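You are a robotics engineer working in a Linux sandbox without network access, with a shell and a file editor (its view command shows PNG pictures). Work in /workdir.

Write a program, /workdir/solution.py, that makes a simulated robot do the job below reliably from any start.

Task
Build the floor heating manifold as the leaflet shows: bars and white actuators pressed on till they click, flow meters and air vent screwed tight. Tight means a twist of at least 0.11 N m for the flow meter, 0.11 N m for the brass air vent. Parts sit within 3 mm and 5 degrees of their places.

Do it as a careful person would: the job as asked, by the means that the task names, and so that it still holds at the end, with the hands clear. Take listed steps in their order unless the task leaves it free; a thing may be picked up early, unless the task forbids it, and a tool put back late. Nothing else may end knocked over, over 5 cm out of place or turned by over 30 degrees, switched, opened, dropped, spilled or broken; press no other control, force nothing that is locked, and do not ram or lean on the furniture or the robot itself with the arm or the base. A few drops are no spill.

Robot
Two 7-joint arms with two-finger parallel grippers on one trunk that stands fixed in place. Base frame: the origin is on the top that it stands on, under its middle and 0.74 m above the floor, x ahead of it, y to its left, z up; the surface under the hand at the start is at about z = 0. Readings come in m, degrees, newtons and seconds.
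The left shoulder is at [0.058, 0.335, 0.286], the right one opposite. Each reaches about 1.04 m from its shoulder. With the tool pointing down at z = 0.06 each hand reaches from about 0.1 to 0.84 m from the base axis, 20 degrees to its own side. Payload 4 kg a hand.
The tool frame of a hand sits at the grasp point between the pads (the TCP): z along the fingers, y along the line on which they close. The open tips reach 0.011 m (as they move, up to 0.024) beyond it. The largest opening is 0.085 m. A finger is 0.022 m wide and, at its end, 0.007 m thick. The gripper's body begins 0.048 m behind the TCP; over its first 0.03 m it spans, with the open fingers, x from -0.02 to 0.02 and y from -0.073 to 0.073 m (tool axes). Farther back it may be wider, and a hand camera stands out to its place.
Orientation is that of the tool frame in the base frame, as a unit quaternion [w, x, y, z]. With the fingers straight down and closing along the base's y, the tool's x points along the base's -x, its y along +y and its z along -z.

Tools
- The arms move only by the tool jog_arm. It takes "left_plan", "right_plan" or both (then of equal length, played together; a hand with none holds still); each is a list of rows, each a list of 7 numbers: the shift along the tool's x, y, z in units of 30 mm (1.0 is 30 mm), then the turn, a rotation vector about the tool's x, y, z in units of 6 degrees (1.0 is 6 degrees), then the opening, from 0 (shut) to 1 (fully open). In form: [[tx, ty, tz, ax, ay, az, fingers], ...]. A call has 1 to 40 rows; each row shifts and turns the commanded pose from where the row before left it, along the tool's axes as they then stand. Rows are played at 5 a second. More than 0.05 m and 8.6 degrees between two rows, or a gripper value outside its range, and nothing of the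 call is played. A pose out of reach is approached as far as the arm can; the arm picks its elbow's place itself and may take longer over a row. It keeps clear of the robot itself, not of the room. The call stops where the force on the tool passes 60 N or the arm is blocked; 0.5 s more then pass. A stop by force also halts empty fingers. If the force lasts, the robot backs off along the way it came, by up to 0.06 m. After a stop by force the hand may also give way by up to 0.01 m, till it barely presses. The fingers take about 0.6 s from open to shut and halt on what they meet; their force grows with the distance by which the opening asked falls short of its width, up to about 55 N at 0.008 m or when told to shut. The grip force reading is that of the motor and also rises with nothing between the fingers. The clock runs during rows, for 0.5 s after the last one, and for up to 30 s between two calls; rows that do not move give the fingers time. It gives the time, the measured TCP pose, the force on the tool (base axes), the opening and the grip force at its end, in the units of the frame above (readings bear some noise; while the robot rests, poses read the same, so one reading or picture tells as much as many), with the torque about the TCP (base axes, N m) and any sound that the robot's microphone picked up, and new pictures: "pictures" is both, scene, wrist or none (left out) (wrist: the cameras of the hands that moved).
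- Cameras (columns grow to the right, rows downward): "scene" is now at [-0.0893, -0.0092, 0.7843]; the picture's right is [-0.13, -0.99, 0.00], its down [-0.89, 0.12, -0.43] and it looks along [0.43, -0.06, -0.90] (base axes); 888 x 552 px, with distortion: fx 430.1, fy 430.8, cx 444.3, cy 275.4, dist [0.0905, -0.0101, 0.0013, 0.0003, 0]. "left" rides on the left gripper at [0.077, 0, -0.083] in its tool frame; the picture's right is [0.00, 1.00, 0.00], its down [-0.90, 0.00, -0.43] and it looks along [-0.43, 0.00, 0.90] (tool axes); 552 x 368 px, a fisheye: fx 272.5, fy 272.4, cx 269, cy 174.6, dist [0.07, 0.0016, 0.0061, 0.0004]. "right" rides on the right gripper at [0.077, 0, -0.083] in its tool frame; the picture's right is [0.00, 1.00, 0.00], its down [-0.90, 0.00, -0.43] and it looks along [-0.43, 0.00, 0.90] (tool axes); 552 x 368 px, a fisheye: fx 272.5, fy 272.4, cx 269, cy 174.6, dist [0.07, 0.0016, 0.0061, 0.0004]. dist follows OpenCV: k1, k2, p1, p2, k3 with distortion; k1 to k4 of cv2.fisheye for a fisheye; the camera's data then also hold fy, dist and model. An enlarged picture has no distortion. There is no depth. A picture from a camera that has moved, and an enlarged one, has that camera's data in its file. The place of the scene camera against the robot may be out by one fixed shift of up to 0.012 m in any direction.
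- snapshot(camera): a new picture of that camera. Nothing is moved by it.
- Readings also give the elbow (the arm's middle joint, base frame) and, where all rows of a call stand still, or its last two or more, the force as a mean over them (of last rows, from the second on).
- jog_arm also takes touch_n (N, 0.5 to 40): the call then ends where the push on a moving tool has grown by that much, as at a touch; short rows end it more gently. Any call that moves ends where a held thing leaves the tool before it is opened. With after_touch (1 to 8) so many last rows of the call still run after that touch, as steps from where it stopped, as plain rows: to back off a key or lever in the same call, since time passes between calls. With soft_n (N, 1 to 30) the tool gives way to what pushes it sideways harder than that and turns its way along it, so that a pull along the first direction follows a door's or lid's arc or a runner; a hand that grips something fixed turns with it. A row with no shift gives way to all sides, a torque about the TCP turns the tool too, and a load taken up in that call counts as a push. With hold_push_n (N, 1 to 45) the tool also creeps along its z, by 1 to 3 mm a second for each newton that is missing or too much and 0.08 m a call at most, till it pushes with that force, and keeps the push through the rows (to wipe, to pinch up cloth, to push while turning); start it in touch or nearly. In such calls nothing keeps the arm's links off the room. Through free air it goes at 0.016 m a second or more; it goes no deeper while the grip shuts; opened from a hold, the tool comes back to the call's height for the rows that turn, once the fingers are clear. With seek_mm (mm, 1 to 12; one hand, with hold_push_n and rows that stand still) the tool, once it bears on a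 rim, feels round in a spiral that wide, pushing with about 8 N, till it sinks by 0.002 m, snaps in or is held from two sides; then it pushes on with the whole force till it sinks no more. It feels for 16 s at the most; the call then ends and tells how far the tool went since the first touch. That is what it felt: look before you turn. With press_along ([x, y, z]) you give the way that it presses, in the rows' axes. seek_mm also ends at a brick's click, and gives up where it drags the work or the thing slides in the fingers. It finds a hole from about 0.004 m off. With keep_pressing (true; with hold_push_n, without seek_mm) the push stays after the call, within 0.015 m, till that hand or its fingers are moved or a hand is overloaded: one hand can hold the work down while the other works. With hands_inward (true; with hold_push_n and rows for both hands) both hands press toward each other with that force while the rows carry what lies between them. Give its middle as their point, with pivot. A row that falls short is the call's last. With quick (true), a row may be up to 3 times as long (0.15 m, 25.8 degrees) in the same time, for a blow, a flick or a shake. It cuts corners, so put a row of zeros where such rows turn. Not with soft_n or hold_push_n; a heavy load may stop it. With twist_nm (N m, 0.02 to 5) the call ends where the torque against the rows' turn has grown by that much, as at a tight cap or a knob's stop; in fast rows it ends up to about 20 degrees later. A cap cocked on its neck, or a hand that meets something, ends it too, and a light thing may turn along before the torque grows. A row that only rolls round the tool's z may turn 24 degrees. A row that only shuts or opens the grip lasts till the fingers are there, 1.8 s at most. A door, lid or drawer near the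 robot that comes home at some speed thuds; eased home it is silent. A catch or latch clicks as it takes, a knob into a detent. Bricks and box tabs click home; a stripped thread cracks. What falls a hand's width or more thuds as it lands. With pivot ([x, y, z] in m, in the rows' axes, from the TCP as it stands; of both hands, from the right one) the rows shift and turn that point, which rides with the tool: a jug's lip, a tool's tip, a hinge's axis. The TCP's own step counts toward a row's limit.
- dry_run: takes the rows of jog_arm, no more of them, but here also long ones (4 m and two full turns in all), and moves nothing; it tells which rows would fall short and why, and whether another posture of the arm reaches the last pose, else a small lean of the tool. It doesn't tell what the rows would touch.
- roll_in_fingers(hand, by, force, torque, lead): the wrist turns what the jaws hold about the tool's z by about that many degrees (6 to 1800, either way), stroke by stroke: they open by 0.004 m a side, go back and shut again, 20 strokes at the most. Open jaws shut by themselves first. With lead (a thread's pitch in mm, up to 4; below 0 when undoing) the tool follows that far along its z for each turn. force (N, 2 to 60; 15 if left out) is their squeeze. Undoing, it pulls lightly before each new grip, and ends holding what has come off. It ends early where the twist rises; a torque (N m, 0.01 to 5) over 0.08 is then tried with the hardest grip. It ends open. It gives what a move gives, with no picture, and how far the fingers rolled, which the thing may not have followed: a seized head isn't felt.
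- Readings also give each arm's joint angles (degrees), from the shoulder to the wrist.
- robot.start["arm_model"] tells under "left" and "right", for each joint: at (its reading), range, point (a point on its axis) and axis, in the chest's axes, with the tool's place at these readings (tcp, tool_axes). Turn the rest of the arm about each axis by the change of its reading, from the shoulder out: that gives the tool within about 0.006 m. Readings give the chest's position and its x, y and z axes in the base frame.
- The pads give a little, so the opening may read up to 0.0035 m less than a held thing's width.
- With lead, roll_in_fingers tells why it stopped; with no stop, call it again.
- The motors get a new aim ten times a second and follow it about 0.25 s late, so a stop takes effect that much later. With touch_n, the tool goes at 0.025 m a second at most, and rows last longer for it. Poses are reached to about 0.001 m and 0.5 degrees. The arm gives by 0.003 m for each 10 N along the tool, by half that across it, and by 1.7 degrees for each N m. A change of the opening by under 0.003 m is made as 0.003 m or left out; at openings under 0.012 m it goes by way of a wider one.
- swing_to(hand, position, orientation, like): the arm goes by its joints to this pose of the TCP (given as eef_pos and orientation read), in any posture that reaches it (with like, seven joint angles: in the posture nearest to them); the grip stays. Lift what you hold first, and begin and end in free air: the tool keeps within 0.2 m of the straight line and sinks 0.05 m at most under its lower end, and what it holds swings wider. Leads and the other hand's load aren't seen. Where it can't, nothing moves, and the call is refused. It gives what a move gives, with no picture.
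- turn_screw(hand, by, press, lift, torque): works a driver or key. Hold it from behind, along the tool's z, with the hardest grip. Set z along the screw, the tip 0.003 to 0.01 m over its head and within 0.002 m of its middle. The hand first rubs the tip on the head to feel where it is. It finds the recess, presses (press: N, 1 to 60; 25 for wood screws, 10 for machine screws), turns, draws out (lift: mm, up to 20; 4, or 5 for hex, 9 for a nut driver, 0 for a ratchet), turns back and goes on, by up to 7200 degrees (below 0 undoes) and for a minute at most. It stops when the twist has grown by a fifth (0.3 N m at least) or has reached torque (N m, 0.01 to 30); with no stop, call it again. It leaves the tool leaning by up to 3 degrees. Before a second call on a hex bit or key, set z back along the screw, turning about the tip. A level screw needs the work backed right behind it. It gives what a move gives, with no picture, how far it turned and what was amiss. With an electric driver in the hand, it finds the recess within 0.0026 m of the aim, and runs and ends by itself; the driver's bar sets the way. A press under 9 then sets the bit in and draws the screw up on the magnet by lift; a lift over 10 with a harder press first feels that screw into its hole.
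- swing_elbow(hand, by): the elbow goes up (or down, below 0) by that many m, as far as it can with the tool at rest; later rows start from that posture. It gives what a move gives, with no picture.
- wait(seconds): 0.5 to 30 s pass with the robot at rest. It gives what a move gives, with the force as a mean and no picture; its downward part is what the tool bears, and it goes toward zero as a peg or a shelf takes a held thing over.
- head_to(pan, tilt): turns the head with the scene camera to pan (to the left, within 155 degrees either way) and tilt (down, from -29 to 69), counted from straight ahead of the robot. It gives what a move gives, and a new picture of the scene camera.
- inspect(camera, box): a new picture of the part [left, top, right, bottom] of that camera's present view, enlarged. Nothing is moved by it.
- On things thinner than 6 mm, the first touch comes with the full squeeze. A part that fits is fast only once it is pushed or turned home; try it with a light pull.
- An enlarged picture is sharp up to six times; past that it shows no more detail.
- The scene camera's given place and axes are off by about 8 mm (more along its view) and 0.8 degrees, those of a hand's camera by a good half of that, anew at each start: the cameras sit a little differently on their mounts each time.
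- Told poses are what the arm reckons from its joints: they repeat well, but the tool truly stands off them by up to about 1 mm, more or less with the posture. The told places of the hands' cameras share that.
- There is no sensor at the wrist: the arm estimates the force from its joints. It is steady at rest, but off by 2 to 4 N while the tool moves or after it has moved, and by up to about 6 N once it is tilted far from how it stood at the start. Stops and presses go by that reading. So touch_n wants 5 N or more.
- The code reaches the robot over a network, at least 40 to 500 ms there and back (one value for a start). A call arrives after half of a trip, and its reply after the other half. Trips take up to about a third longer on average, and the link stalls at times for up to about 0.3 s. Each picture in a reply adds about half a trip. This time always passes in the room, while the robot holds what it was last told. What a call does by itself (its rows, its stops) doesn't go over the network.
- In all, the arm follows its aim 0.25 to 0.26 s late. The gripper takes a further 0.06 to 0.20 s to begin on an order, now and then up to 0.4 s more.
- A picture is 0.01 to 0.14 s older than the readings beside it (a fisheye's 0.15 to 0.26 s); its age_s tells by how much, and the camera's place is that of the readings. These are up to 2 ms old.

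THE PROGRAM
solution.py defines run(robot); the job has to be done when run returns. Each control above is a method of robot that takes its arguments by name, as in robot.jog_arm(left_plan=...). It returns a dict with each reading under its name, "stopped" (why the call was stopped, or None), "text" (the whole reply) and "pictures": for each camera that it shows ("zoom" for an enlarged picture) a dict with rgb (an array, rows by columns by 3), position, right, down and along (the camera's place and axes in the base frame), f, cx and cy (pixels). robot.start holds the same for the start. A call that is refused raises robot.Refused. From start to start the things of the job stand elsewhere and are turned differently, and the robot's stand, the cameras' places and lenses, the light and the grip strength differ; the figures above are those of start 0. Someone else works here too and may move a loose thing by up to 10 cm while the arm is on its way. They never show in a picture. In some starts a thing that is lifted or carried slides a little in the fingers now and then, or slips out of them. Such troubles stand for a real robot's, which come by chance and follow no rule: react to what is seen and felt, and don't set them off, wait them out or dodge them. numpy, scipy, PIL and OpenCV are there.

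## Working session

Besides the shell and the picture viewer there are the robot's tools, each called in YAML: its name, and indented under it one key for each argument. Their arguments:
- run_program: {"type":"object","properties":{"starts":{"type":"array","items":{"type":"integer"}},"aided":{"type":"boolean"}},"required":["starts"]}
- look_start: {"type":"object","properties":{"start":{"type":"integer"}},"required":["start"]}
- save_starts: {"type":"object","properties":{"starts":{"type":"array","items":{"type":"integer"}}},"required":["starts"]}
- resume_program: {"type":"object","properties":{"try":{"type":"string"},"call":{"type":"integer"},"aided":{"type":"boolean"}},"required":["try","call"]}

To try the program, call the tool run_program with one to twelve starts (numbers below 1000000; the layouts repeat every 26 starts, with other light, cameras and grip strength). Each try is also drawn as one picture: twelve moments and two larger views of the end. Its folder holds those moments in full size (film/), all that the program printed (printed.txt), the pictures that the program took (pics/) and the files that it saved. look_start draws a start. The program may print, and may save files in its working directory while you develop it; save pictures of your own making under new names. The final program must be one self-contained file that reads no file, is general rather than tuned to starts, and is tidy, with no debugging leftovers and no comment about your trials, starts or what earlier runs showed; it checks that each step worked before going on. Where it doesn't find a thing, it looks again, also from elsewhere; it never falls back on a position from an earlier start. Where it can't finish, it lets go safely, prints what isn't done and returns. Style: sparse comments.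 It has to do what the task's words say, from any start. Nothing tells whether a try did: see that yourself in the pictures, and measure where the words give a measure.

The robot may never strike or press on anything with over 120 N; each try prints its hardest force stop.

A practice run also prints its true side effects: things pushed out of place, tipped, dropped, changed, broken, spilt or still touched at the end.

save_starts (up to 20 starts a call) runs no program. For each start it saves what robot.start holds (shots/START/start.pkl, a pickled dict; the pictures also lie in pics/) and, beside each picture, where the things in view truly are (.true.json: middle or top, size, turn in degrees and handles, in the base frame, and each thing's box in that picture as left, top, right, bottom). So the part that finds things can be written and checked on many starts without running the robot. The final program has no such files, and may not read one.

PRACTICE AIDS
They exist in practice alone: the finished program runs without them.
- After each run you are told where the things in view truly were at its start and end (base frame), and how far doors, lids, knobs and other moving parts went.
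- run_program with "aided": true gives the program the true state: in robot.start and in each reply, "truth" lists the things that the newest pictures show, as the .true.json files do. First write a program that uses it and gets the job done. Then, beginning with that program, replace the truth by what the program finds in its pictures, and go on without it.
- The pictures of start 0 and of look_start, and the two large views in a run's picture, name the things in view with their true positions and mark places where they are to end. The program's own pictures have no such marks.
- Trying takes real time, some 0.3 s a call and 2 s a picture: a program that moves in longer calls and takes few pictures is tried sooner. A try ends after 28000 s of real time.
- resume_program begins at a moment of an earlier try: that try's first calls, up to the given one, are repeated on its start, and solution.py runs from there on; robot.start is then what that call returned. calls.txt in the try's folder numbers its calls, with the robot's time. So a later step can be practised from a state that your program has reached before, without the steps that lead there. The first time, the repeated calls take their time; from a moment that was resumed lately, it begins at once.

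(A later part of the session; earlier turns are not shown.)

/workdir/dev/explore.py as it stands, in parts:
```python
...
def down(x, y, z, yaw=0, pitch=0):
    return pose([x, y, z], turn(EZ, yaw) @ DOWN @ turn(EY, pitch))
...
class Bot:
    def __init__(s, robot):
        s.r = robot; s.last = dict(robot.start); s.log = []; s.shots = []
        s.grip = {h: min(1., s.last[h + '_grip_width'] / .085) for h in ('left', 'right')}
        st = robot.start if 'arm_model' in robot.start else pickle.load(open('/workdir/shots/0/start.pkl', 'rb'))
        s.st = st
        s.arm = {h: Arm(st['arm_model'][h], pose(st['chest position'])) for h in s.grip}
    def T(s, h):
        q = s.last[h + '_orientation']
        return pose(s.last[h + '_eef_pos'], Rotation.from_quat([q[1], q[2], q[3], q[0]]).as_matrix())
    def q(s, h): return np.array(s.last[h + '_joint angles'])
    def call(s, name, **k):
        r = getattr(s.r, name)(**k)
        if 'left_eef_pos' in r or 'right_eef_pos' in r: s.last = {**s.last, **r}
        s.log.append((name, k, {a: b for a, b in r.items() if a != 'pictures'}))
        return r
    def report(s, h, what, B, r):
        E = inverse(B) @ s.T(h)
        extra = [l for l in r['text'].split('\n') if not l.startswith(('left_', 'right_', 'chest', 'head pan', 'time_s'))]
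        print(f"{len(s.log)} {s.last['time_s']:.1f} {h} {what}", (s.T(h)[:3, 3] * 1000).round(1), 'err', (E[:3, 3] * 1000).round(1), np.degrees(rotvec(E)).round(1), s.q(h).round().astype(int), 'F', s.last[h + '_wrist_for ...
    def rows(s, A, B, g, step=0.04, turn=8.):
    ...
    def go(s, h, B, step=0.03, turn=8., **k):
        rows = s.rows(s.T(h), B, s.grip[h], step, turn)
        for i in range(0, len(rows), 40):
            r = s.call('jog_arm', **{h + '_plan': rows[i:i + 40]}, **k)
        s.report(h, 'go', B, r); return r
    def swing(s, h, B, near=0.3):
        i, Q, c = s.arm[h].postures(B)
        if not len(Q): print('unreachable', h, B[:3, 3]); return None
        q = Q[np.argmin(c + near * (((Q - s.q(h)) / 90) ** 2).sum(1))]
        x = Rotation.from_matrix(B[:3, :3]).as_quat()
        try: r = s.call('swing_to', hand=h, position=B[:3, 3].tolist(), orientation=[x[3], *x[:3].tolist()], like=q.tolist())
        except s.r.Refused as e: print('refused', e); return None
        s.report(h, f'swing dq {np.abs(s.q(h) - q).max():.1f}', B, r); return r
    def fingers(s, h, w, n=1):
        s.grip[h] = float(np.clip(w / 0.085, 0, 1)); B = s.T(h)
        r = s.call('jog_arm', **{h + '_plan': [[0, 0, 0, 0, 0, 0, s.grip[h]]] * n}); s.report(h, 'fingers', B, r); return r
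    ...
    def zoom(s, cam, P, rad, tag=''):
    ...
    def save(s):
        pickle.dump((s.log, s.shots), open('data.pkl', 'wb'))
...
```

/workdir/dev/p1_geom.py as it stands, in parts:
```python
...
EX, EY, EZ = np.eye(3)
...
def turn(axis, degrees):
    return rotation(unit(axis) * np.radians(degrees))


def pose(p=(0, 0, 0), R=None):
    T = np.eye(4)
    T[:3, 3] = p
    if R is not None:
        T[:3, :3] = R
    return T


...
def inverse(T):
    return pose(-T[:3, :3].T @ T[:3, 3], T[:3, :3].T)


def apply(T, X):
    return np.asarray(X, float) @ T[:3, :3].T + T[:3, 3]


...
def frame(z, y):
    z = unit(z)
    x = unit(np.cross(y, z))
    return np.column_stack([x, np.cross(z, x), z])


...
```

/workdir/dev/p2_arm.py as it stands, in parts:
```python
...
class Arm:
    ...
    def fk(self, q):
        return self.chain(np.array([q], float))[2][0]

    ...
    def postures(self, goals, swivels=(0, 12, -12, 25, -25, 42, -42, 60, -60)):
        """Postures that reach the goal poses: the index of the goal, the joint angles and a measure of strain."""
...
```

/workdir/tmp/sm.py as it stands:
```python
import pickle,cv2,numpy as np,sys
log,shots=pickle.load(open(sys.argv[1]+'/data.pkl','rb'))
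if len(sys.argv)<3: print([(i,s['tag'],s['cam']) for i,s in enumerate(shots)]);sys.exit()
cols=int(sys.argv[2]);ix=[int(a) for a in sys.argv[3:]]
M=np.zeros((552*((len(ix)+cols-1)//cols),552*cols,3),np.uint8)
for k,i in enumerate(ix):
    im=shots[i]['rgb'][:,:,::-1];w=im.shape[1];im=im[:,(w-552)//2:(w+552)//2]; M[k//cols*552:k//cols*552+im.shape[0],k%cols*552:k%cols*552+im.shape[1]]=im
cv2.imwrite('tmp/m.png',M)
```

run_program:
  starts: [0]
  aided: true

```text
start 0: the program ran to its end; ended at 149 s after 58 calls; force stops 0; side effects: none; picture: runs/007_start0/film.png
truly, at the start (base frame, m): red manifold bar middle [0.415, 0.292, 0.018], turned -116.0 degrees; blue manifold bar middle [0.319, -0.288, 0.018], turned -175.0 degrees; flow meter middle [0.168, -0.018, 0.012], turned -105.0 degrees; valve actuator middle [0.321, -0.432, 0.02], turned 5.0 degrees; flow meter middle [0.123, 0.219, 0.012], turned -42.0 degrees; valve actuator middle [0.495, -0.43, 0.02], turned -100.0 degrees; flow meter middle [0.224, 0.349, 0.012], turned -121.0 degrees; valve actuator middle [0.421, -0.175, 0.02], turned 80.0 degrees; brass air vent middle [0.245, 0.156, 0.015], turned 167.0 degrees; manifold leaflet middle [0.576, -0.112, 0.133], turned -86.0 degrees
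truly, at the end (base frame, m): red manifold bar middle [0.342, -0.007, 0.069], turned -43.0 degrees; blue manifold bar middle [0.248, -0.071, 0.052], turned -90.0 degrees; flow meter middle [0.168, -0.018, 0.012], turned -105.0 degrees; valve actuator middle [0.321, -0.432, 0.02], turned 5.0 degrees; flow meter middle [0.123, 0.219, 0.012], turned -42.0 degrees; valve actuator middle [0.495, -0.43, 0.02], turned -100.0 degrees; flow meter middle [0.224, 0.349, 0.012], turned -121.0 degrees; valve actuator middle [0.421, -0.175, 0.02], turned 80.0 degrees; brass air vent middle [0.245, 0.156, 0.015], turned 167.0 degrees; manifold leaflet middle [0.576, -0.112, 0.133], turned -86.0 degrees; water pump pliers middle [0.66, -0.511, 0.008], turned -76.0 degrees
d manifold bar', 'centre': [0.336, -0.03, 0.134], 'size': [0.248, 0.042, 0.06], 'yaw': -35.0, 'tilt': 30, 'foot_top_z': [0.078, 0.19]}, {'name': 'blue manifold bar', 'centre': [0.248, -0.071, 0.052], 'size': [0.248, 0.042, 0.06], 'yaw': -90.0, 'tilt': 0, 'foot_top_z': [0.022, 0.082]}] [ 0.34169971 -0.07716406  0.047     ]
51 124.7 right go [326.4 -27.8 140.5] err [ 33.3 -15.5 -88.5] [-20.9  21.  -50.8] [  77   22   52  136  -83   35 -175] F [1.7, -1.2, 1.4] M [-0.04, 0.48, 0.29] w 0.0301 54.6  right hand out of reach, approached as far as the arm can: row 1 (row 1: joint 7 at its end (1 is at the shoulder); short by 0.003 m and 2.0 degrees) right joints allow a turn about the tool's z of: [0.0, -350.0]
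52 134.0 right seek [330.2   5.9  83.5] err [ 67.  -11.8 -28.5] [-19.8  18.7 -48.9] [  76   34   45  134  -99   35 -169] F [0.0, -2.5, 2.3] M [-0.14, 0.45, 0.4] w 0.0301 55.0 stopped in row 3 (right hand): it sank and bears again, or is held from two sides; the commanded pose is now the measured one right joints allow a turn about the tool's z of: [10.0, -350.0] the right tool went since the first touch: [-0.0047, 0.0072, -0.0065] stopped in row 3 (right hand): it sank and bears again, or is held from two sides; the commanded pose is now the measured one
[{'name': 'red manifold bar', 'centre': [0.34, 0.002, 0.076], 'size': [0.248, 0.042, 0.06], 'yaw': -39.0, 'tilt': 27, 'foot_top_z': [0.022, 0.13]}, {'name': 'blue manifold bar', 'centre': [0.248, -0.071, 0.052], 'size': [0.248, 0.042, 0.06], 'yaw': -90.0, 'tilt': 0, 'foot_top_z': [0.022, 0.082]}]
54 135.3 right fingers [330.2   6.9  83.5] err [0.6 0.7 0.4] [0. 0. 0.] [  76   34   45  134  -99   35 -169] F [0.8, -1.3, 1.3] M [0.01, 0.29, 0.17] w 0.0504 0.1  right joints allow a turn about the tool's z of: [10.0, -350.0]
55 139.7 right go [341.9 -62.4 175.4] err [-1.2  0.1 -0.4] [ 0.   0.2 -0.1] [  17   24  -36  108 -163  -53 -151] F [0.9, 1.5, 1.9] M [-0.26, 0.28, 0.1] w 0.0504 0.0  right joints allow a turn about the tool's z of: [30.0, -360.0]
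[{'name': 'red manifold bar', 'centre': [0.342, -0.007, 0.069], 'size': [0.248, 0.042, 0.06], 'yaw': -43.0, 'tilt': 36, 'foot_top_z': [-0.014, 0.151]}, {'name': 'blue manifold bar', 'centre': [0.248, -0.071, 0.052], 'size': [0.248, 0.042, 0.06], 'yaw': -90.0, 'tilt': 0, 'foot_top_z': [0.022, 0.082]}]
57 149.2 right swing dq 7.3 [ 329.9 -359.8  280.1] err [-0.1 -0.2 -0.1] [0.1 0.2 0.3] [-14  -3  -7 114   0  68   7] F [2.4, 0.6, -0.8] M [-0.14, 0.6, 0.19] w 0.0504 0.1
```

```bash
cd /workdir; cat > tmp/pr.sh <<'E'
sed -E "s/(left|right) joints allow[^]]*\]//g; s/'size': [^]]*\], //g; s/, 'foot_top_z': [^]]*\]//g; s/manifold//g; s/'name': //g; s/stopped in row (.*)stopped in row.*/stopped in row \1/" $1/printed.txt
E
sh tmp/pr.sh runs/007_start0 | head -52 | cut -c1-330; python3 tmp/sm.py runs/007_start0 3 0 1 2 3 5 8
```

```text
1 7.7 left swing dq 5.8 [330.4 300.1 280. ] err [ 0.4 -0.1  0. ] [-0.1  0.  -0.2] [  0  -3  -5 114   0  68  -6] F [0.3, -1.0, 0.5] M [0.1, 0.06, 0.09] w 0.0851 0.0 
2 14.8 right swing dq 0.5 [ 329.7 -360.1  280.1] err [-0.3  0.1 -0.1] [ 0.1  0.2 -0.2] [ -7  -3   0 115   0  68   7] F [0.7, -1.0, -0.6] M [0.22, 0.13, 0.22] w 0.0851 0.2 
cost 1.742671740046526
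3 16.0 right fingers [ 329.7 -360.1  280.1] err [0. 0. 0.] [0. 0. 0.] [ -6  -3   0 115   0  68   7] F [0.5, -1.0, -0.7] M [0.23, 0.12, 0.22] w 0.0504 0.1  
4 18.1 right swing dq 2.7 [ 339.8 -290.6  148.8] err [-0.   0.1  0.5] [ 0.  -0.2  0.1] [ -5  12  -3 129 -14  42  18] F [1.4, 1.9, 0.2] M [-0.3, 0.28, 0.19] w 0.05 0.1 
5 19.5 right go [ 340.9 -297.5   68.7] err [0.5 0.  0. ] [-0.1  0.2  0. ] [ -8  25  -4 135 -21  23  28] F [0.4, -0.9, -0.2] M [0.14, 0.15, 0.27] w 0.05 0.1  
6 21.6 right go [ 339.9 -290.3   29.8] err [ 0.1 -0.4 -0.4] [-0.1  0.2 -0.1] [ -9  32  -8 137 -24  13  31] F [0.7, -0.2, 1.3] M [-0.03, 0.07, 0.19] w 0.05 0.1  
7 22.8 right fingers [ 339.9 -290.5   30. ] err [-0.   0.2 -0.2] [ 0.1  0.  -0. ] [ -9  32  -8 137 -24  14  31] F [-0.4, -0.9, 1.0] M [0.21, -0.33, 0.19] w 0.0301 54.9  
8 25.0 right go [ 340.3 -290.9  150.2] err [ 0.4  0.4 -0.3] [-0.1  0.2 -0. ] [ -3  12   0 129 -15  41  20] F [2.4, 1.3, -3.9] M [-0.22, 0.4, 0.19] w 0.0301 55.1  
10 29.1 right swing dq 0.8 [355.1  -9.3 177.9] err [ 0.1  1.  -0.2] [-0.1 -0.  -0.1] [ 18  23  -1 129 -79  43  49] F [0.9, 0.6, -4.7] M [-0.08, 0.0, 0.2] w 0.0301 55.0 
11 30.3 left fingers [330.5 300.2 280. ] err [0.1 0.  0. ] [0. 0. 0.] [  0  -3  -5 114   0  68  -6] F [0.3, -1.1, 0.5] M [0.13, 0.06, 0.09] w 0.0553 0.1  
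12 38.0 left swing dq 4.3 [314.1  76.1 245.9] err [-0.1  0.1  0.5] [0.  0.1 0.2] [   4    7   -4  132  -61   53 -144] F [0.7, -0.4, 1.6] M [0.08, 0.17, -0.03] w 0.0553 0.0 
[{'red  bar', 'centre': [0.415, 0.292, 0.018], 'yaw': -116.0, 'tilt': 80}, {'blue  bar', 'centre': [0.335, 0.001, 0.171], 'yaw': -180.0, 'tilt': 45}] [0.33 0.   0.17]
14 39.2 left go [313.5  34.3 204.1] err [ 0.5  0.1 -0.4] [ 0.  -0.1 -0.2] [  13   14   -5  135  -74   43 -135] F [0.0, -0.2, 2.8] M [0.37, 0.21, 0.03] w 0.0553 0.0  
15 41.5 left go [314.    5.8 175.2] err [0.  0.4 0.2] [-0.1 -0.  -0.1] [  16   20   -7  135  -86   38 -126] F [0.0, -1.1, 2.2] M [0.21, 0.15, 0.06] w 0.0553 0.1  
16 42.7 left fingers [314.3   6.  175.3] err [-0.3  0.1 -0.2] [ 0.1 -0.  -0.1] [  16   20   -7  135  -86   38 -126] F [-0.2, -0.9, 2.8] M [0.73, 0.12, 0.24] w 0.0301 55.1  
18 44.0 right fingers [355.2  -8.7 178.8] err [ 0.1 -0.1 -0.1] [0. 0. 0.] [ 18  23  -1 129 -78  43  49] F [1.6, 0.6, 0.5] M [-0.21, 0.07, 0.1] w 0.0504 0.0  
19 45.4 right go [355.4 -65.7 235.6] err [ 0.1  0.3 -0.5] [-0.   0.1  0.1] [ 12  13   4 127 -62  53  38] F [0.9, -1.5, -0.7] M [0.07, 0.26, 0.13] w 0.0504 0.1  
20 49.4 right swing dq 8.8 [ 329.5 -360.3  279.8] err [-0.5  0.3  0.2] [-0.1  0.1 -0.1] [  2  -3   9 115   1  68   6] F [0.9, 0.7, 1.8] M [-0.02, 0.27, 0.09] w 0.0504 0.0 
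21 61.7 left swing dq 2.3 [247.7 -90.9 144.4] err [-0.   0.3  0.6] [ 0.2  0.2 -0. ] [64 30 -2 98  2 51 23] F [-0.3, -1.0, -0.4] M [0.1, -0.03, -0.05] w 0.0301 54.1 
22 62.7 left go [248.2 -90.9  90.5] err [-0.  -0.2 -0.5] [-0.2 -0.1 -0. ] [ 64  36  -3 101   2  44  23] F [-1.0, -1.7, 1.3] M [0.29, -0.02, 0.03] w 0.0301 54.2  
[{'red  bar', 'centre': [0.415, 0.292, 0.018], 'yaw': -116.0, 'tilt': 80}, {'blue  bar', 'centre': [0.248, -0.071, 0.084], 'yaw': -90.0, 'tilt': 0}] [ 0.24800007 -0.07491797  0.047     ]
24 65.3 left go [248.3 -91.3  60.2] err [ 0.4 -0.3 -8.2] [-0.1  0.1 -0.1] [ 64  39  -3 102   2  39  22] F [-0.1, -1.7, 1.0] M [0.4, 0.09, 0.02] w 0.0301 54.9 stopped in row 8 (left hand): the force on the tool changed by as much as was asked; the commanded pose now lies on the row's line, as far along as the tool got  
25 73.1 left seek [247.7 -91.3  58.6] err [ 0.4  0.3 -3.6] [ 0.  0. -0.] [ 64  39  -3 102   3  39  22] F [-0.7, -2.2, -0.1] M [0.24, -0.21, 0.03] w 0.0301 54.5 stopped in row 3 (left hand): it sank and bears again, or is held from two sides; the commanded pose is now the measured one  the left tool went since the first touch: [-
[{'red  bar', 'centre': [0.415, 0.292, 0.018], 'yaw': -116.0, 'tilt': 80}, {'blue  bar', 'centre': [0.248, -0.071, 0.052], 'yaw': -90.0, 'tilt': 0}]
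27 75.0 left fingers [248.  -91.2  57.5] err [-0.1 -0.3  1.1] [ 0.1 -0.1  0.1] [ 64  39  -3 102   3  39  22] F [-1.1, -1.8, -0.2] M [0.29, -0.13, 0.03] w 0.0504 0.0  
28 76.5 left go [247.5 -91.  175.4] err [ 0.1  0.5 -0.4] [0.  0.  0.1] [63 28 -4 95  3 57 22] F [-0.8, -3.2, 0.1] M [0.65, -0.12, -0.03] w 0.0504 0.1  
[{'red  bar', 'centre': [0.415, 0.292, 0.018], 'yaw': -116.0, 'tilt': 80}, {'blue  bar', 'centre': [0.248, -0.071, 0.052], 'yaw': -90.0, 'tilt': 0}]
30 80.0 left swing dq 6.7 [330.  300.3 279.6] err [ 0.  -0.3  0.4] [-0.2  0.  -0.1] [ 13  -3   7 115   0  68  -6] F [-0.1, -1.3, 1.0] M [0.26, 0.06, 0.05] w 0.0504 0.1 
cost 1.1175128516681399
31 80.8 left fingers [330.2 299.9 279.5] err [0.2 0.4 0.1] [ 0.1 -0.1  0.1] [ 13  -3   7 115   0  68  -6] F [0.1, -1.3, 1.0] M [0.26, 0.07, 0.04] w 0.0504 0.1  
32 86.9 left swing dq 2.2 [404.4 264.1 149.4] err [ 0.3 -0.1 -0.1] [-0.2  0.  -0.2] [ 11  25  -2 109   4  57 100] F [0.9, -2.1, -0.1] M [0.37, 0.23, -0.08] w 0.0504 0.0 
33 88.1 left go [410.9 260.8  68.3] err [ 0.4 -0.5  0.3] [-0.1 -0.3  0.4] [ 12  34  -2 112   5  44  99] F [-0.9, -0.1, -0.7] M [-0.03, 0.06, -0.07] w 0.0504 0.1  
34 90.3 left go [404.  264.9  30. ] err [-0.3  0.7 -0.6] [0.1 0.3 0. ] [ 12  38  -1 115   4  36 100] F [0.0, -2.7, 2.3] M [0.56, 0.08, 0.01] w 0.0504 0.2  
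35 92.0 left fingers [403.7 265.1  30.2] err [-0.   0.4 -0.1] [0. 0. 0.] [ 12  38  -1 115   4  36 100] F [-0.2, -3.6, 1.8] M [0.73, -0.15, -0.06] w 0.0301 54.3  
36 94.2 left go [404.3 264.6 150.6] err [ 0.2 -0.7 -0.5] [0.1 0.2 0. ] [ 10  24  -3 109   4  57 101] F [-0.9, -3.0, -4.7] M [0.47, -0.03, -0.06] w 0.0301 55.2  
38 100.2 left swing dq 2.3 [355.2   8.4 178.9] err [ 0.2  0.4 -0.2] [-0.   0.2  0.2] [ 17  23  -2 129 -79  42  49] F [-0.2, -2.4, -3.0] M [0.39, 0.06, 0.0] w 0.0301 55.0 
39 101.2 right fingers [ 330.  -360.5  280. ] err [0.1 0.  0.1] [0. 0. 0.] [  2  -3   9 115   1  68   6] F [1.7, 0.6, 1.7] M [-0.11, 0.4, 0.09] w 0.0553 0.0  
40 109.5 right swing dq 3.1 [314.  -76.1 246.2] err [0.  0.1 0.3] [-0.1  0.   0. ] [  10    7    3  132  -61   54 -143] F [-0.3, -1.3, 0.4] M [-0.03, 0.05, 0.07] w 0.0553 0.0 
[{'red  bar', 'centre': [0.326, -0.001, 0.171], 'yaw': 0.0, 'tilt': 45}, {'blue  bar', 'centre': [0.248, -0.071, 0.052], 'yaw': -90.0, 'tilt': 0}] [0.33 0.   0.17]
42 110.8 right go [313.3 -34.6 203.5] err [ 0.7 -0.8 -0.2] [-0.1  0.1  0. ] [  13   15   -4  135  -74   44 -134] F [-0.4, -0.5, 0.9] M [-0.13, 0.11, 0.22] w 0.0553 0.1  
43 113.0 right go [314.3  -5.7 175.5] err [-0.3 -0.1  0.1] [0.4 0.2 0.1] [  17   20   -7  135  -84   38 -127] F [1.2, -1.4, 0.3] M [0.08, 0.3, 0.23] w 0.0553 0.0  
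44 114.2 right fingers [314.9  -6.  175.6] err [-0.6 -0.1 -0.3] [-0.  -0.2 -0.1] [  17   20   -7  135  -85   38 -127] F [1.5, -1.3, 0.1] M [-0.27, 0.38, -0.09] w 0.0301 54.8  
46 115.3 left fingers [355.4   8.3 178.2] err [ 0.1 -0.6  0.5] [-0.1  0.   0. ] [ 17  23  -2 129 -78  42  48] F [-0.3, -2.3, 2.5] M [0.42, 0.13, 0.01] w 0.0504 0.2  
47 116.7 left go [354.4  65.4 234.9] err [-1.1 -0.2 -0.5] [-0.   0.1  0. ] [ 11  13   3 127 -62  53  37] F [-0.1, -1.4, 3.2] M [0.42, 0.23, 0.0] w 0.0504 0.0  
48 120.7 left swing dq 6.6 [330.4 300.4 279.7] err [ 0.4 -0.4  0.3] [-0.  -0.2  0.3] [ 13  -3   6 115   0  68  -6] F [0.1, -2.1, 0.1] M [0.27, 0.0, -0.1] w 0.0504 0.0 
refused it found no way there; nothing moved
49 123.6 right go [325.6 -27.4 141.5] err [ 33.7 -16.3 -51.5] [-21.3  21.5 -51.8] [  64   18   35  136  -82   29 -175] F [2.2, -1.9, 0.5] M [0.12, 0.56, 0.38] w 0.0301 55.2  right hand out of reach, approached as far as the arm can: row 6 (row 6: joint 7 at its end (1 is at the shoulder); short by 0.007 m and 7.0 degrees) 
[{'red  bar', 'centre': [0.336, -0.03, 0.134], 'yaw': -35.0, 'tilt': 30}, {'blue  bar', 'centre': [0.248, -0.071, 0.052], 'yaw': -90.0, 'tilt': 0}] [ 0.34169971 -0.07716406  0.047     ]
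51 124.7 right go [326.4 -27.8 140.5] err [ 33.3 -15.5 -88.5] [-20.9  21.  -50.8] [  77   22   52  136  -83   35 -175] F [1.7, -1.2, 1.4] M [-0.04, 0.48, 0.29] w 0.0301 54.6  right hand out of reach, approached as far as the arm can: row 1 (row 1: joint 7 at its end (1 is at the shoulder); short by 0.003 m and 2.0 degrees) 
52 134.0 right seek [330.2   5.9  83.5] err [ 67.  -11.8 -28.5] [-19.8  18.7 -48.9] [  76   34   45  134  -99   35 -169] F [0.0, -2.5, 2.3] M [-0.14, 0.45, 0.4] w 0.0301 55.0 stopped in row 3 (right hand): it sank and bears again, or is held from two sides; the commanded pose is now the measured one  the right tool went since th
[{'red  bar', 'centre': [0.34, 0.002, 0.076], 'yaw': -39.0, 'tilt': 27}, {'blue  bar', 'centre': [0.248, -0.071, 0.052], 'yaw': -90.0, 'tilt': 0}]
```

View /workdir/tmp/m.png

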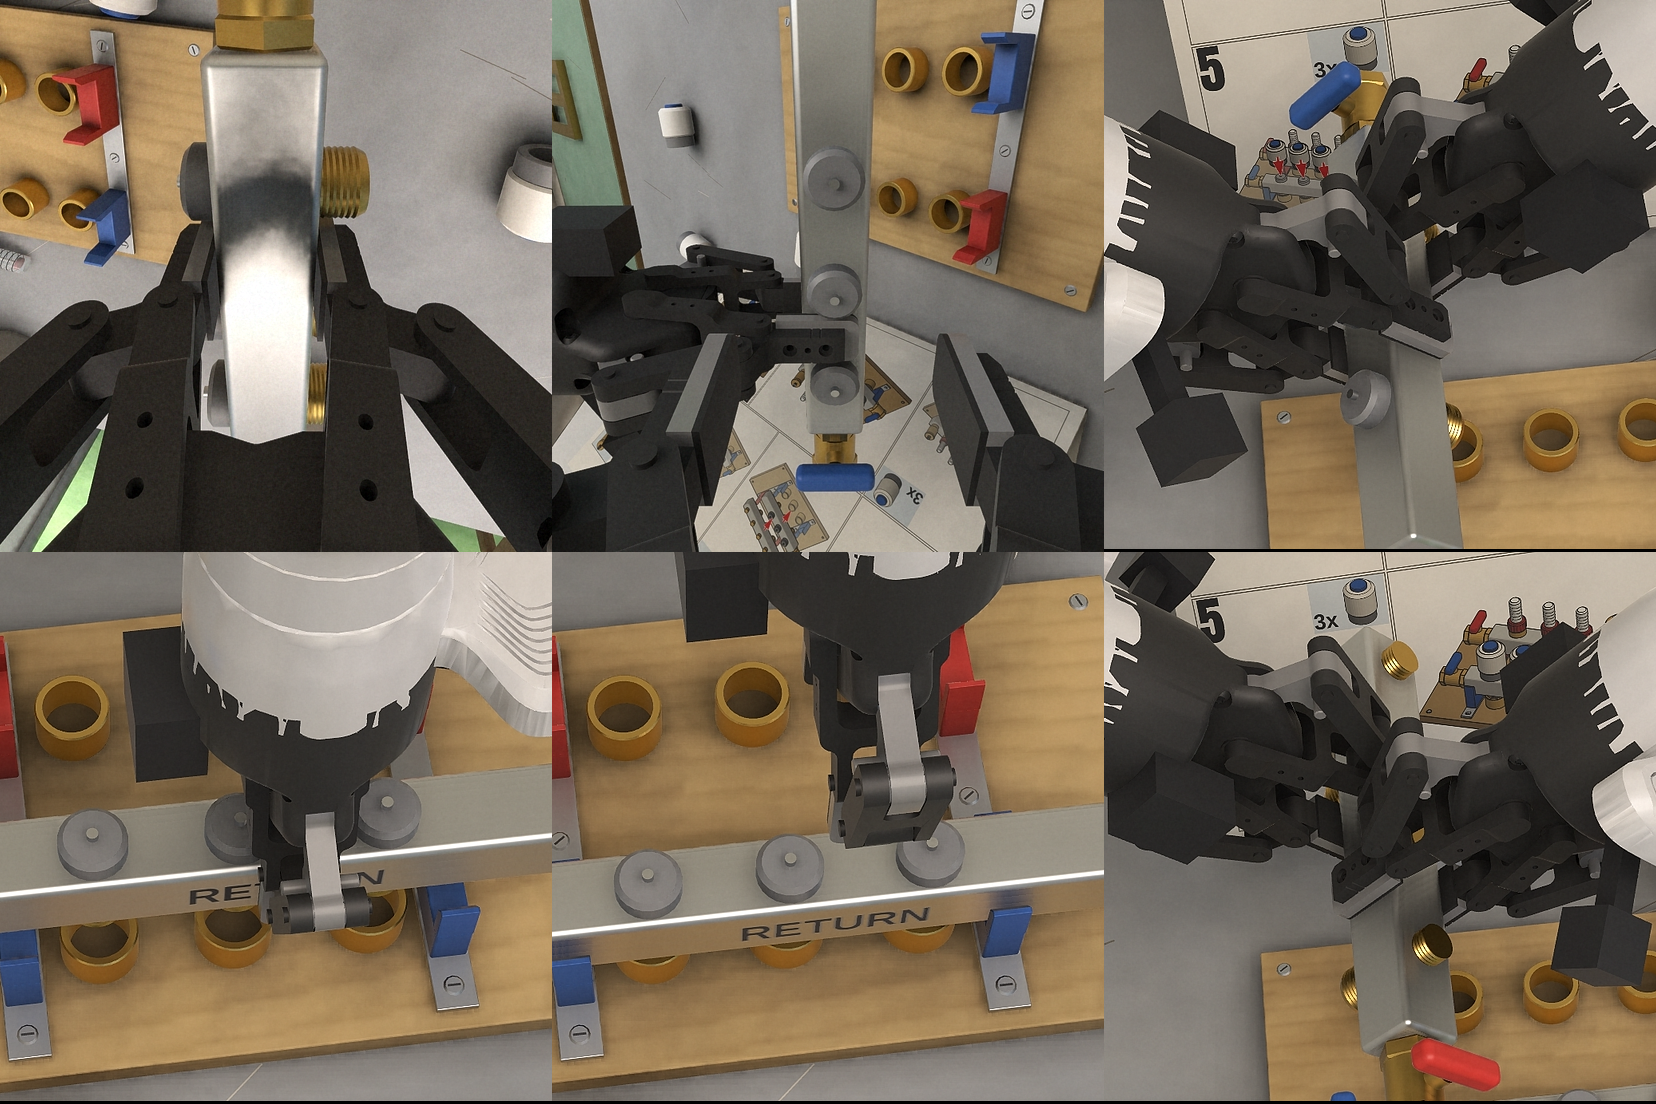

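```bash
cd /workdir; python3 - <<'E'
import pickle
log,shots=pickle.load(open('runs/007_start0/data.pkl','rb'))
for i in (23,24):
    print({k:v for k,v in log[i][2].items() if k not in('text','truth') and not k.startswith(('right','chest'))})
E
grep -n -i -E "click|sound|heard" runs/007_start0/printed.txt | cut -c1-100; tail -12 runs/007_start0/calls.txt
```

```text
{'stopped': "stopped in row 8 (left hand): the force on the tool changed by as much as was asked; the commanded pose now lies on the row's line, as far along as the tool got", 'time_s': 65.3, 'left_eef_pos': [0.2483, -0.0913, 0.0602], 'left_orientation': [0.001, 0.707, -0.707, 0.0], 'left_wrist_force': [-0.1, -1.7, 1.0], 'left_ft_torque': [0.4, 0.09, 0.02], 'left_grip_width': 0.0301, 'left_gripper_force': 54.9, 'left_joint angles': [63.9, 38.9, -2.6, 102.1, 2.3, 39.0, 22.3], 'left_elbow': [0.1811, 0.0953, 0.6141], "left joints allow a turn about the tool's z of": [210.0, -240.0], 'head pan, tilt': [-7.4, 64.3], 'stopped in row 8 (left hand)': "the force on the tool changed by as much as was asked; the commanded pose now lies on the row's line, as far along as the tool got"}
{'stopped': 'stopped in row 3 (left hand): it sank and bears again, or is held from two sides; the commanded pose is now the measured one', 'time_s': 73.1, 'left_eef_pos': [0.2477, -0.0913, 0.0586], 'left_orientation': [0.0, -0.707, 0.708, 0.0], 'left_wrist_force': [-0.7, -2.2, -0.1], 'left_mean force': [-1.69, -1.92, 10.52], 'left_ft_torque': [0.24, -0.21, 0.03], 'left_grip_width': 0.0301, 'left_gripper_force': 54.5, 'left_joint angles': [63.9, 39.1, -2.9, 102.2, 3.0, 38.9, 21.6], 'left_elbow': [0.181, 0.094, 0.613], "left joints allow a turn about the tool's z of": [210.0, -240.0], 'the left tool went since the first touch': [-0.0005,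 0.0001, -0.0014], 'head pan, tilt': [-7.4, 64.3], 'heard': 'snap', 'stopped in row 3 (left hand)': 'it sank and bears again, or is held from two sides; the commanded pose is now the measured one'}
24:25 73.1 left seek [247.7 -91.3  58.6] err [ 0.4  0.3 -3.6] [ 0.  0. -0.] [ 64  39  -3 102   3  39
46 115.3 s jog_arm
47 116.7 s jog_arm
48 120.7 s swing_to
49 123.6 s jog_arm
50 123.7 s inspect
51 124.7 s jog_arm
52 134.0 s jog_arm
53 134.1 s inspect
54 135.3 s jog_arm
55 139.7 s jog_arm
56 139.8 s inspect
57 149.2 s swing_to
```

```bash
cd /workdir
python3 - <<'E'
s=open('/workdir/dev/explore.py').read()
s=s.replace('''        x = Rotation.from_matrix(B[:3, :3]).as_quat()
        try: r = s.call('swing_to', hand=h, position=B[:3, 3].tolist(), orientation=[x[3], *x[:3].tolist()], like=q.tolist())
        except s.r.Refused as e: print('refused', e); return None
''','''        r = s.joints(h, q)
''').replace('''    def fingers(s''','''    def joints(s, h, q, depth=0):
        B = s.arm[h].fk(q); x = Rotation.from_matrix(B[:3, :3]).as_quat()
        try: return s.call('swing_to', hand=h, position=B[:3, 3].tolist(), orientation=[x[3], *x[:3].tolist()], like=q.tolist())
        except s.r.Refused as e:
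            print('refused', e, s.q(h), q.round())
            if depth > 2: raise
            s.joints(h, (s.q(h) + q) / 2, depth + 1); return s.joints(h, q, depth + 1)
    def fingers(s''').replace("print(f\"{len(s.log)}","extra = [l for l in extra if 'joints allow' not in l and not l.startswith('stopped')]\n        print(f\"{len(s.log)}").replace("(r['stopped'] or '')","r['stopped'] or ''").replace("r['stopped'] or ''","(r['stopped'] or '')[:150].split('; the comm')[0]")
s=s.replace("s.grip = {h: min(1., s.last[h + '_grip_width'] / .085) for h in ('left', 'right')}","s.grip = {h: min(1., s.last[h + '_grip_width'] / .085) * (s.last[h + '_gripper_force'] < 10) for h in ('left', 'right')}")
open('/workdir/dev/explore.py','w').write(s)
E
cat > dev/exp2.py <<'E'
BOARD={'left':pose([.295,-.075,0],turn(EZ,-.1)),'right':pose([.2947,-.0765,0],turn(EZ,-.2))}
def up(T,z): return pose([0,0,z])@T
def home(b,h): b.swing(h,down(0.33,0.3 if h=='left' else -0.36,0.28,180))
def tell(b,name,P,rad=.05):
    b.zoom('scene',P,rad,name); print('   truth',[(t['centre'],t['yaw'],t['tilt']) for t in b.shots[-1]['truth'] if name in t['name'] and np.linalg.norm(np.array(t['centre'])-P)<.08],np.round(P,4))
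def small(b,name,A,B,T,za,ra,zb,d,goal,screw):
    s=1 if A=='left' else -1
    # part frame: z to its top, y up when lying
    H=pose([.33,0,.2],frame([0,-s,1],[0,s,1]))
    GA=pose([0,.024-ra,za],frame(-EY,np.cross(-EY,-EZ)))
    GB=min((pose([0,0,zb+.024],frame(-EZ,e*EX)) for e in (1,-1)),key=lambda G:b.arm[B].postures(H@G)[2].min())
    b.fingers(A,d+.02)
    b.swing(A,up(T@GA,.12)); b.go(A,T@GA@pose([0,0,-.04])); b.go(A,T@GA,step=.01,touch_n=15)
    b.fingers(A,0); b.go(A,up(b.T(A),.15),step=.015)
    b.zoom(A,b.T(A)[:3,3],.05,'heldA')
    b.swing(A,H@GA); b.fingers(B,d+.015)
    b.swing(B,H@GB@pose([0,0,-.08])); b.zoom(B,apply(H,[0,0,.03]),.05,'preB')
    b.go(B,H@GB@pose([0,0,-.03]));b.go(B,H@GB,step=.01,touch_n=15)
    b.fingers(B,0); tell(b,name,apply(H,[0,0,.028]),.07); b.fingers(A,d+.02); b.go(A,b.T(A)@pose([0,0,-.08]),step=.02)
    b.zoom(B,apply(H,[0,0,.03]),.05,'heldB'); b.zoom(A,apply(H,[0,0,.03]),.05,'byA')
    home(b,A)
    G=BOARD[B]@pose(goal,frame(-EZ,np.cross(-EZ,EY*(-1 if B=='left' else 1))))@pose([0,0,-zb-.024])
    b.swing(B,up(G,.08)); b.go(B,up(G,.018)); tell(b,name,apply(G,[0,0,zb+.024-.028]))
    b.go(B,up(G,-.003),step=.005,touch_n=6); tell(b,name,apply(G,[0,0,zb+.024-.028]))
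    r=b.call('jog_arm',**{B+'_plan':[[0,0,0,0,0,0,0]]*3},hold_push_n=10 if screw else 45,seek_mm=3);b.report(B,'seek',G,r); tell(b,name,apply(G,[0,0,zb+.024-.028]))
    if screw:
        for k in range(4):
            r=b.call('roll_in_fingers',hand=B,by=720,torque=0.16,lead=1.5,force=25);b.report(B,'roll',G,r); tell(b,name,apply(G,[0,0,zb+.024-.028]))
            if 'twist' in r['text'] or 'tight' in r['text']: break
    b.fingers(B,d+.012); b.go(B,up(b.T(B),.08)); tell(b,name,apply(G,[0,0,zb+.024-.028]))
    home(b,B)
def run(robot):
    b=Bot(robot)
    try:
        B='right';GB=inverse(pose([.33,0,.17],frame([0,-1,1],[0,1,1])))@b.T(B);print(GB.round(3))
        e=-np.sign(GB[0,3]);GB=pose([-.016*e,0,.008],frame(-EZ,np.cross(-EZ,[-e,0,0])))
        G=BOARD[B]@pose([.047,0,.051],turn(EZ,-90))@GB
        b.go(B,up(b.T(B),.06))
        b.swing(B,up(G,.09)); b.go(B,up(G,.035)); tell(b,'red',G[:3,3])
        b.go(B,up(G,-.003),step=.005,touch_n=8)
        r=b.call('jog_arm',**{B+'_plan':[[0,0,0,0,0,0,0]]*3},hold_push_n=45,seek_mm=4);b.report(B,'seek',G,r)
        b.fingers(B,0.05); b.go(B,up(G,.12)); tell(b,'red',G[:3,3],.12); home(b,B)
        def lying(c,yaw,tilt,L): return pose(c,frame(turn(EZ,yaw)@turn(EY,tilt)@EZ,EZ))@pose([0,0,-L/2])
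        small(b,'meter','left','right',lying([.168,-.018,.012],-105,97.5,.058),.012,.010,.027,.025,[.047,.05,.066],True)
        small(b,'vent','left','right',lying([.245,.156,.015],-13,88,.055),.013,.012,.028,.031,[.047,-.1,.066],True)
        small(b,'actu','right','left',lying([.321,-.432,.02],185,90,.052),.014,.012,.028,.04,[-.047,0,.066],False)
    finally:
        b.save()
E
cat dev/p1_geom.py dev/p2_arm.py dev/explore.py dev/exp2.py > solution.py; sed -n 44,49p runs/007_start0/calls.txt
```

```text
44 114.2 s jog_arm
45 114.3 s inspect
46 115.3 s jog_arm
47 116.7 s jog_arm
48 120.7 s swing_to
49 123.6 s jog_arm
```

resume_program:
  try: "runs/007_start0"
  call: 48
  aided: true

```text
start 0: the program crashed; ended at 136 s after 5 calls; force stops 0; side effects: mf flow is still touched; picture: runs/008_start0/film.png
truly, at the start (base frame, m): red manifold bar middle [0.415, 0.292, 0.018], turned -116.0 degrees; blue manifold bar middle [0.319, -0.288, 0.018], turned -175.0 degrees; flow meter middle [0.168, -0.018, 0.012], turned -105.0 degrees; valve actuator middle [0.321, -0.432, 0.02], turned 5.0 degrees; flow meter middle [0.123, 0.219, 0.012], turned -42.0 degrees; valve actuator middle [0.495, -0.43, 0.02], turned -100.0 degrees; flow meter middle [0.224, 0.349, 0.012], turned -121.0 degrees; valve actuator middle [0.421, -0.175, 0.02], turned 80.0 degrees; brass air vent middle [0.245, 0.156, 0.015], turned 167.0 degrees; manifold leaflet middle [0.576, -0.112, 0.133], turned -86.0 degrees
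truly, at the end (base frame, m): red manifold bar middle [0.342, -0.071, 0.087], turned -90.0 degrees; blue manifold bar middle [0.248, -0.071, 0.052], turned -90.0 degrees; flow meter middle [0.168, -0.018, 0.012], turned -105.0 degrees; valve actuator middle [0.321, -0.432, 0.02], turned 5.0 degrees; flow meter middle [0.123, 0.219, 0.012], turned -42.0 degrees; valve actuator middle [0.495, -0.43, 0.02], turned -100.0 degrees; flow meter middle [0.224, 0.349, 0.012], turned -121.0 degrees; valve actuator middle [0.421, -0.175, 0.02], turned 80.0 degrees; brass air vent middle [0.245, 0.156, 0.015], turned 167.0 degrees; manifold leaflet middle [0.576, -0.112, 0.133], turned -86.0 degrees
[[-1.     0.001 -0.002 -0.015]
 [ 0.001  1.    -0.01  -0.001]
 [ 0.002 -0.01  -1.     0.007]
 [ 0.     0.     0.     1.   ]]
1 121.6 right go [314.1  -6.1 236. ] err [ 0.5  0.5 -1.2] [0. 0. 0.] [  21   10   -2  130  -69   43 -148] F [0.6, -1.3, -3.1] M [-0.16, 0.32, 0.18] w 0.0301 55.1 
refused it found no way there; nothing moved [  20.7   10.5   -2.3  130.   -68.8   43.3 -148.5] [ 44.  23.   0. 111.  -0.  47.  46.]
3 134.5 right swing dq 0.2 [341.5 -60.7 149.2] err [-0.  -0.3 -0.2] [ 0.2 -0.  -0.1] [ 44  23   0 111   0  47  46] F [0.1, 0.2, -3.8] M [0.01, -0.03, 0.18] w 0.0301 55.0 
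4 135.5 right go [342.3 -60.6  93.2] err [0.1 0.5 0.8] [ 0.1 -0.1 -0.1] [ 43  29   0 114   0  37  46] F [0.3, -1.0, -3.3] M [0.06, 0.13, 0.16] w 0.0301 55.2 
Traceback (most recent call last):
  File "solution.py", line 366, in run
    b.swing(B,up(G,.09)); b.go(B,up(G,.035)); tell(b,'red',G[:3,3])
                                              ~~~~^^^^^^^^^^^^^^^^^
  File "solution.py", line 332, in tell
    b.zoom('scene',P,rad,name); print('   truth',[(t['centre'],t['yaw'],t['tilt']) for t in b.shots[-1]['truth'] if name in t['name'] and np.linalg.norm(np.array(t['centre'])-P)<.08],np.round(P,4))
    ~~~~~~^^^^^^^^^^^^^^^^^^^^
  File "solution.py", line 315, in zoom
    p = dict(s.st['pictures'][cam]); P = np.array(P, float)
             ~~~~~~~~~~~~~~~~^^^^^
KeyError: 'scene'
```

```bash
cd /workdir; sed -i "s/st = robot.start if 'arm_model' in robot.start else pickle/st = pickle/" dev/explore.py; cat dev/p1_geom.py dev/p2_arm.py dev/explore.py dev/exp2.py > solution.py
```

```text
(no output)
```

resume_program:
  try: "runs/007_start0"
  call: 48
  aided: true

```text
start 0: the program ran to its end; ended at 585 s after 115 calls; force stops 0; side effects: none; picture: runs/009_start0/film.png
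truly, at the start (base frame, m): red manifold bar middle [0.415, 0.292, 0.018], turned -116.0 degrees; blue manifold bar middle [0.319, -0.288, 0.018], turned -175.0 degrees; flow meter middle [0.168, -0.018, 0.012], turned -105.0 degrees; valve actuator middle [0.321, -0.432, 0.02], turned 5.0 degrees; flow meter middle [0.123, 0.219, 0.012], turned -42.0 degrees; valve actuator middle [0.495, -0.43, 0.02], turned -100.0 degrees; flow meter middle [0.224, 0.349, 0.012], turned -121.0 degrees; valve actuator middle [0.421, -0.175, 0.02], turned 80.0 degrees; brass air vent middle [0.245, 0.156, 0.015], turned 167.0 degrees; manifold leaflet middle [0.576, -0.112, 0.133], turned -86.0 degrees
truly, at the end (base frame, m): red manifold bar middle [0.342, -0.071, 0.053], turned -90.0 degrees; blue manifold bar middle [0.248, -0.071, 0.052], turned -90.0 degrees; flow meter middle [0.342, -0.025, 0.096], turned 89.0 degrees; valve actuator middle [0.248, -0.075, 0.092], turned 89.0 degrees; flow meter middle [0.123, 0.219, 0.012], turned -42.0 degrees; valve actuator middle [0.495, -0.43, 0.02], turned -100.0 degrees; flow meter middle [0.224, 0.349, 0.012], turned -121.0 degrees; valve actuator middle [0.421, -0.175, 0.02], turned 80.0 degrees; brass air vent middle [0.342, -0.177, 0.095], turned 95.0 degrees; manifold leaflet middle [0.576, -0.112, 0.133], turned -86.0 degrees; water pump pliers middle [0.66, -0.511, 0.008], turned -76.0 degrees
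1  0.6] [-0.3  0.2  0. ] [  9  11  -8 130 -65  46 -56] F [-0.1, -0.6, 1.4] M [0.09, 0.13, 0.03] w 0.0553 0.1 
96 553.5 left fingers [329.9  36.7 236.1] err [ 0.5 -0.2 -0.1] [ 0.1  0.  -0.1] [  8  11  -8 130 -65  46 -56] F [-0.9, 0.2, 2.1] M [0.03, 0.07, -0.01] w 0.04 54.7 
   truth [([0.33, 0.02, 0.218], -90.0, 45)] [0.33   0.0198 0.2198]
98 554.8 right fingers [330.3   1.8 218.3] err [-0.   0.1 -0. ] [0. 0. 0.] [ 20  15  -3 129 -73  42 -52] F [1.6, 0.2, -0.2] M [-0.02, 0.38, 0.18] w 0.0599 0.0 
99 556.4 right go [329.6 -56.1 275.2] err [ 0.6  0.6 -1.2] [ 0.1  0.1 -0. ] [ 14   6   3 126 -58  55 -62] F [1.2, 0.4, 0.3] M [-0.22, 0.41, 0.14] w 0.0599 0.2 
102 561.0 right swing dq 10.3 [ 329.8 -360.6  279.7] err [-0.2  0.6  0.3] [0.  0.  0.1] [  4  -3  10 115   1  68   6] F [1.5, 0.0, -0.2] M [0.03, 0.39, 0.08] w 0.0599 0.2 
103 567.6 left swing dq 1.4 [247.9 -74.7 198.3] err [-0.2  0.1 -0.3] [-0.1  0.2  0.1] [64 25 -1 96  0 59 25] F [0.6, -2.0, -0.4] M [0.51, 0.17, 0.04] w 0.04 54.5 
104 568.8 left go [248.4 -74.8 135.7] err [-0.1 -0.4  0.3] [-0.  -0.5 -0. ] [ 64  30  -2 101   1  50  24] F [-2.2, -2.4, 0.7] M [0.47, -0.18, -0.01] w 0.04 54.9 
   truth [([0.248, -0.075, 0.111], 90.0, 1)] [ 0.248  -0.0749  0.094 ]
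106 570.8 left go [248.  -75.1 117.8] err [ 0.2 -0.  -2.8] [-0.1 -0.1  0.1] [ 64  32  -2 102   1  46  24] F [-2.4, -1.8, 1.4] M [0.4, -0.28, 0.06] w 0.04 54.4 stopped in row 5 (left hand): the force on the tool changed by as much as was asked
   truth [([0.248, -0.076, 0.094], 90.0, 1)] [ 0.248  -0.0749  0.094 ]
108 579.3 left seek [248.  -73.7 116. ] err [-1.2  0.   2. ] [-0.6  2.5  0.5] [ 61  31  -4 105   0  43  26] F [-0.9, -1.4, 1.0] M [0.33, -0.04, 0.04] w 0.04 54.7 stopped in row 3 (left hand): it sank and bears again, or is held from two sides the left tool went since the first touch: [-0.0001, 0.0014, -0.0016] heard: snap
   truth [([0.248, -0.075, 0.092], 89.0, 0)] [ 0.248  -0.0749  0.094 ]
110 580.6 left fingers [248.1 -73.7 115.9] err [-0.  -0.1  0.1] [0. 0. 0.] [ 61  31  -4 105   0  43  26] F [-0.7, -1.7, 0.7] M [0.34, -0.06, 0.05] w 0.0524 0.2 
111 581.8 left go [248.1 -73.8 196.6] err [ 0.1  0.  -0.7] [ 0.2 -0.   0. ] [60 24 -5 98  0 56 26] F [-0.3, -1.5, -1.3] M [0.21, -0.08, -0.02] w 0.0524 0.1 
   truth [([0.248, -0.075, 0.092], 89.0, 0)] [ 0.248  -0.0749  0.094 ]
113 585.2 left swing dq 6.3 [329.9 300.6 279.7] err [-0.1 -0.6  0.3] [-0.2  0.2 -0.3] [ 12  -3   6 115   0  68  -6] F [-0.6, -2.2, -0.7] M [0.3, -0.08, -0.02] w 0.0524 0.0
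```

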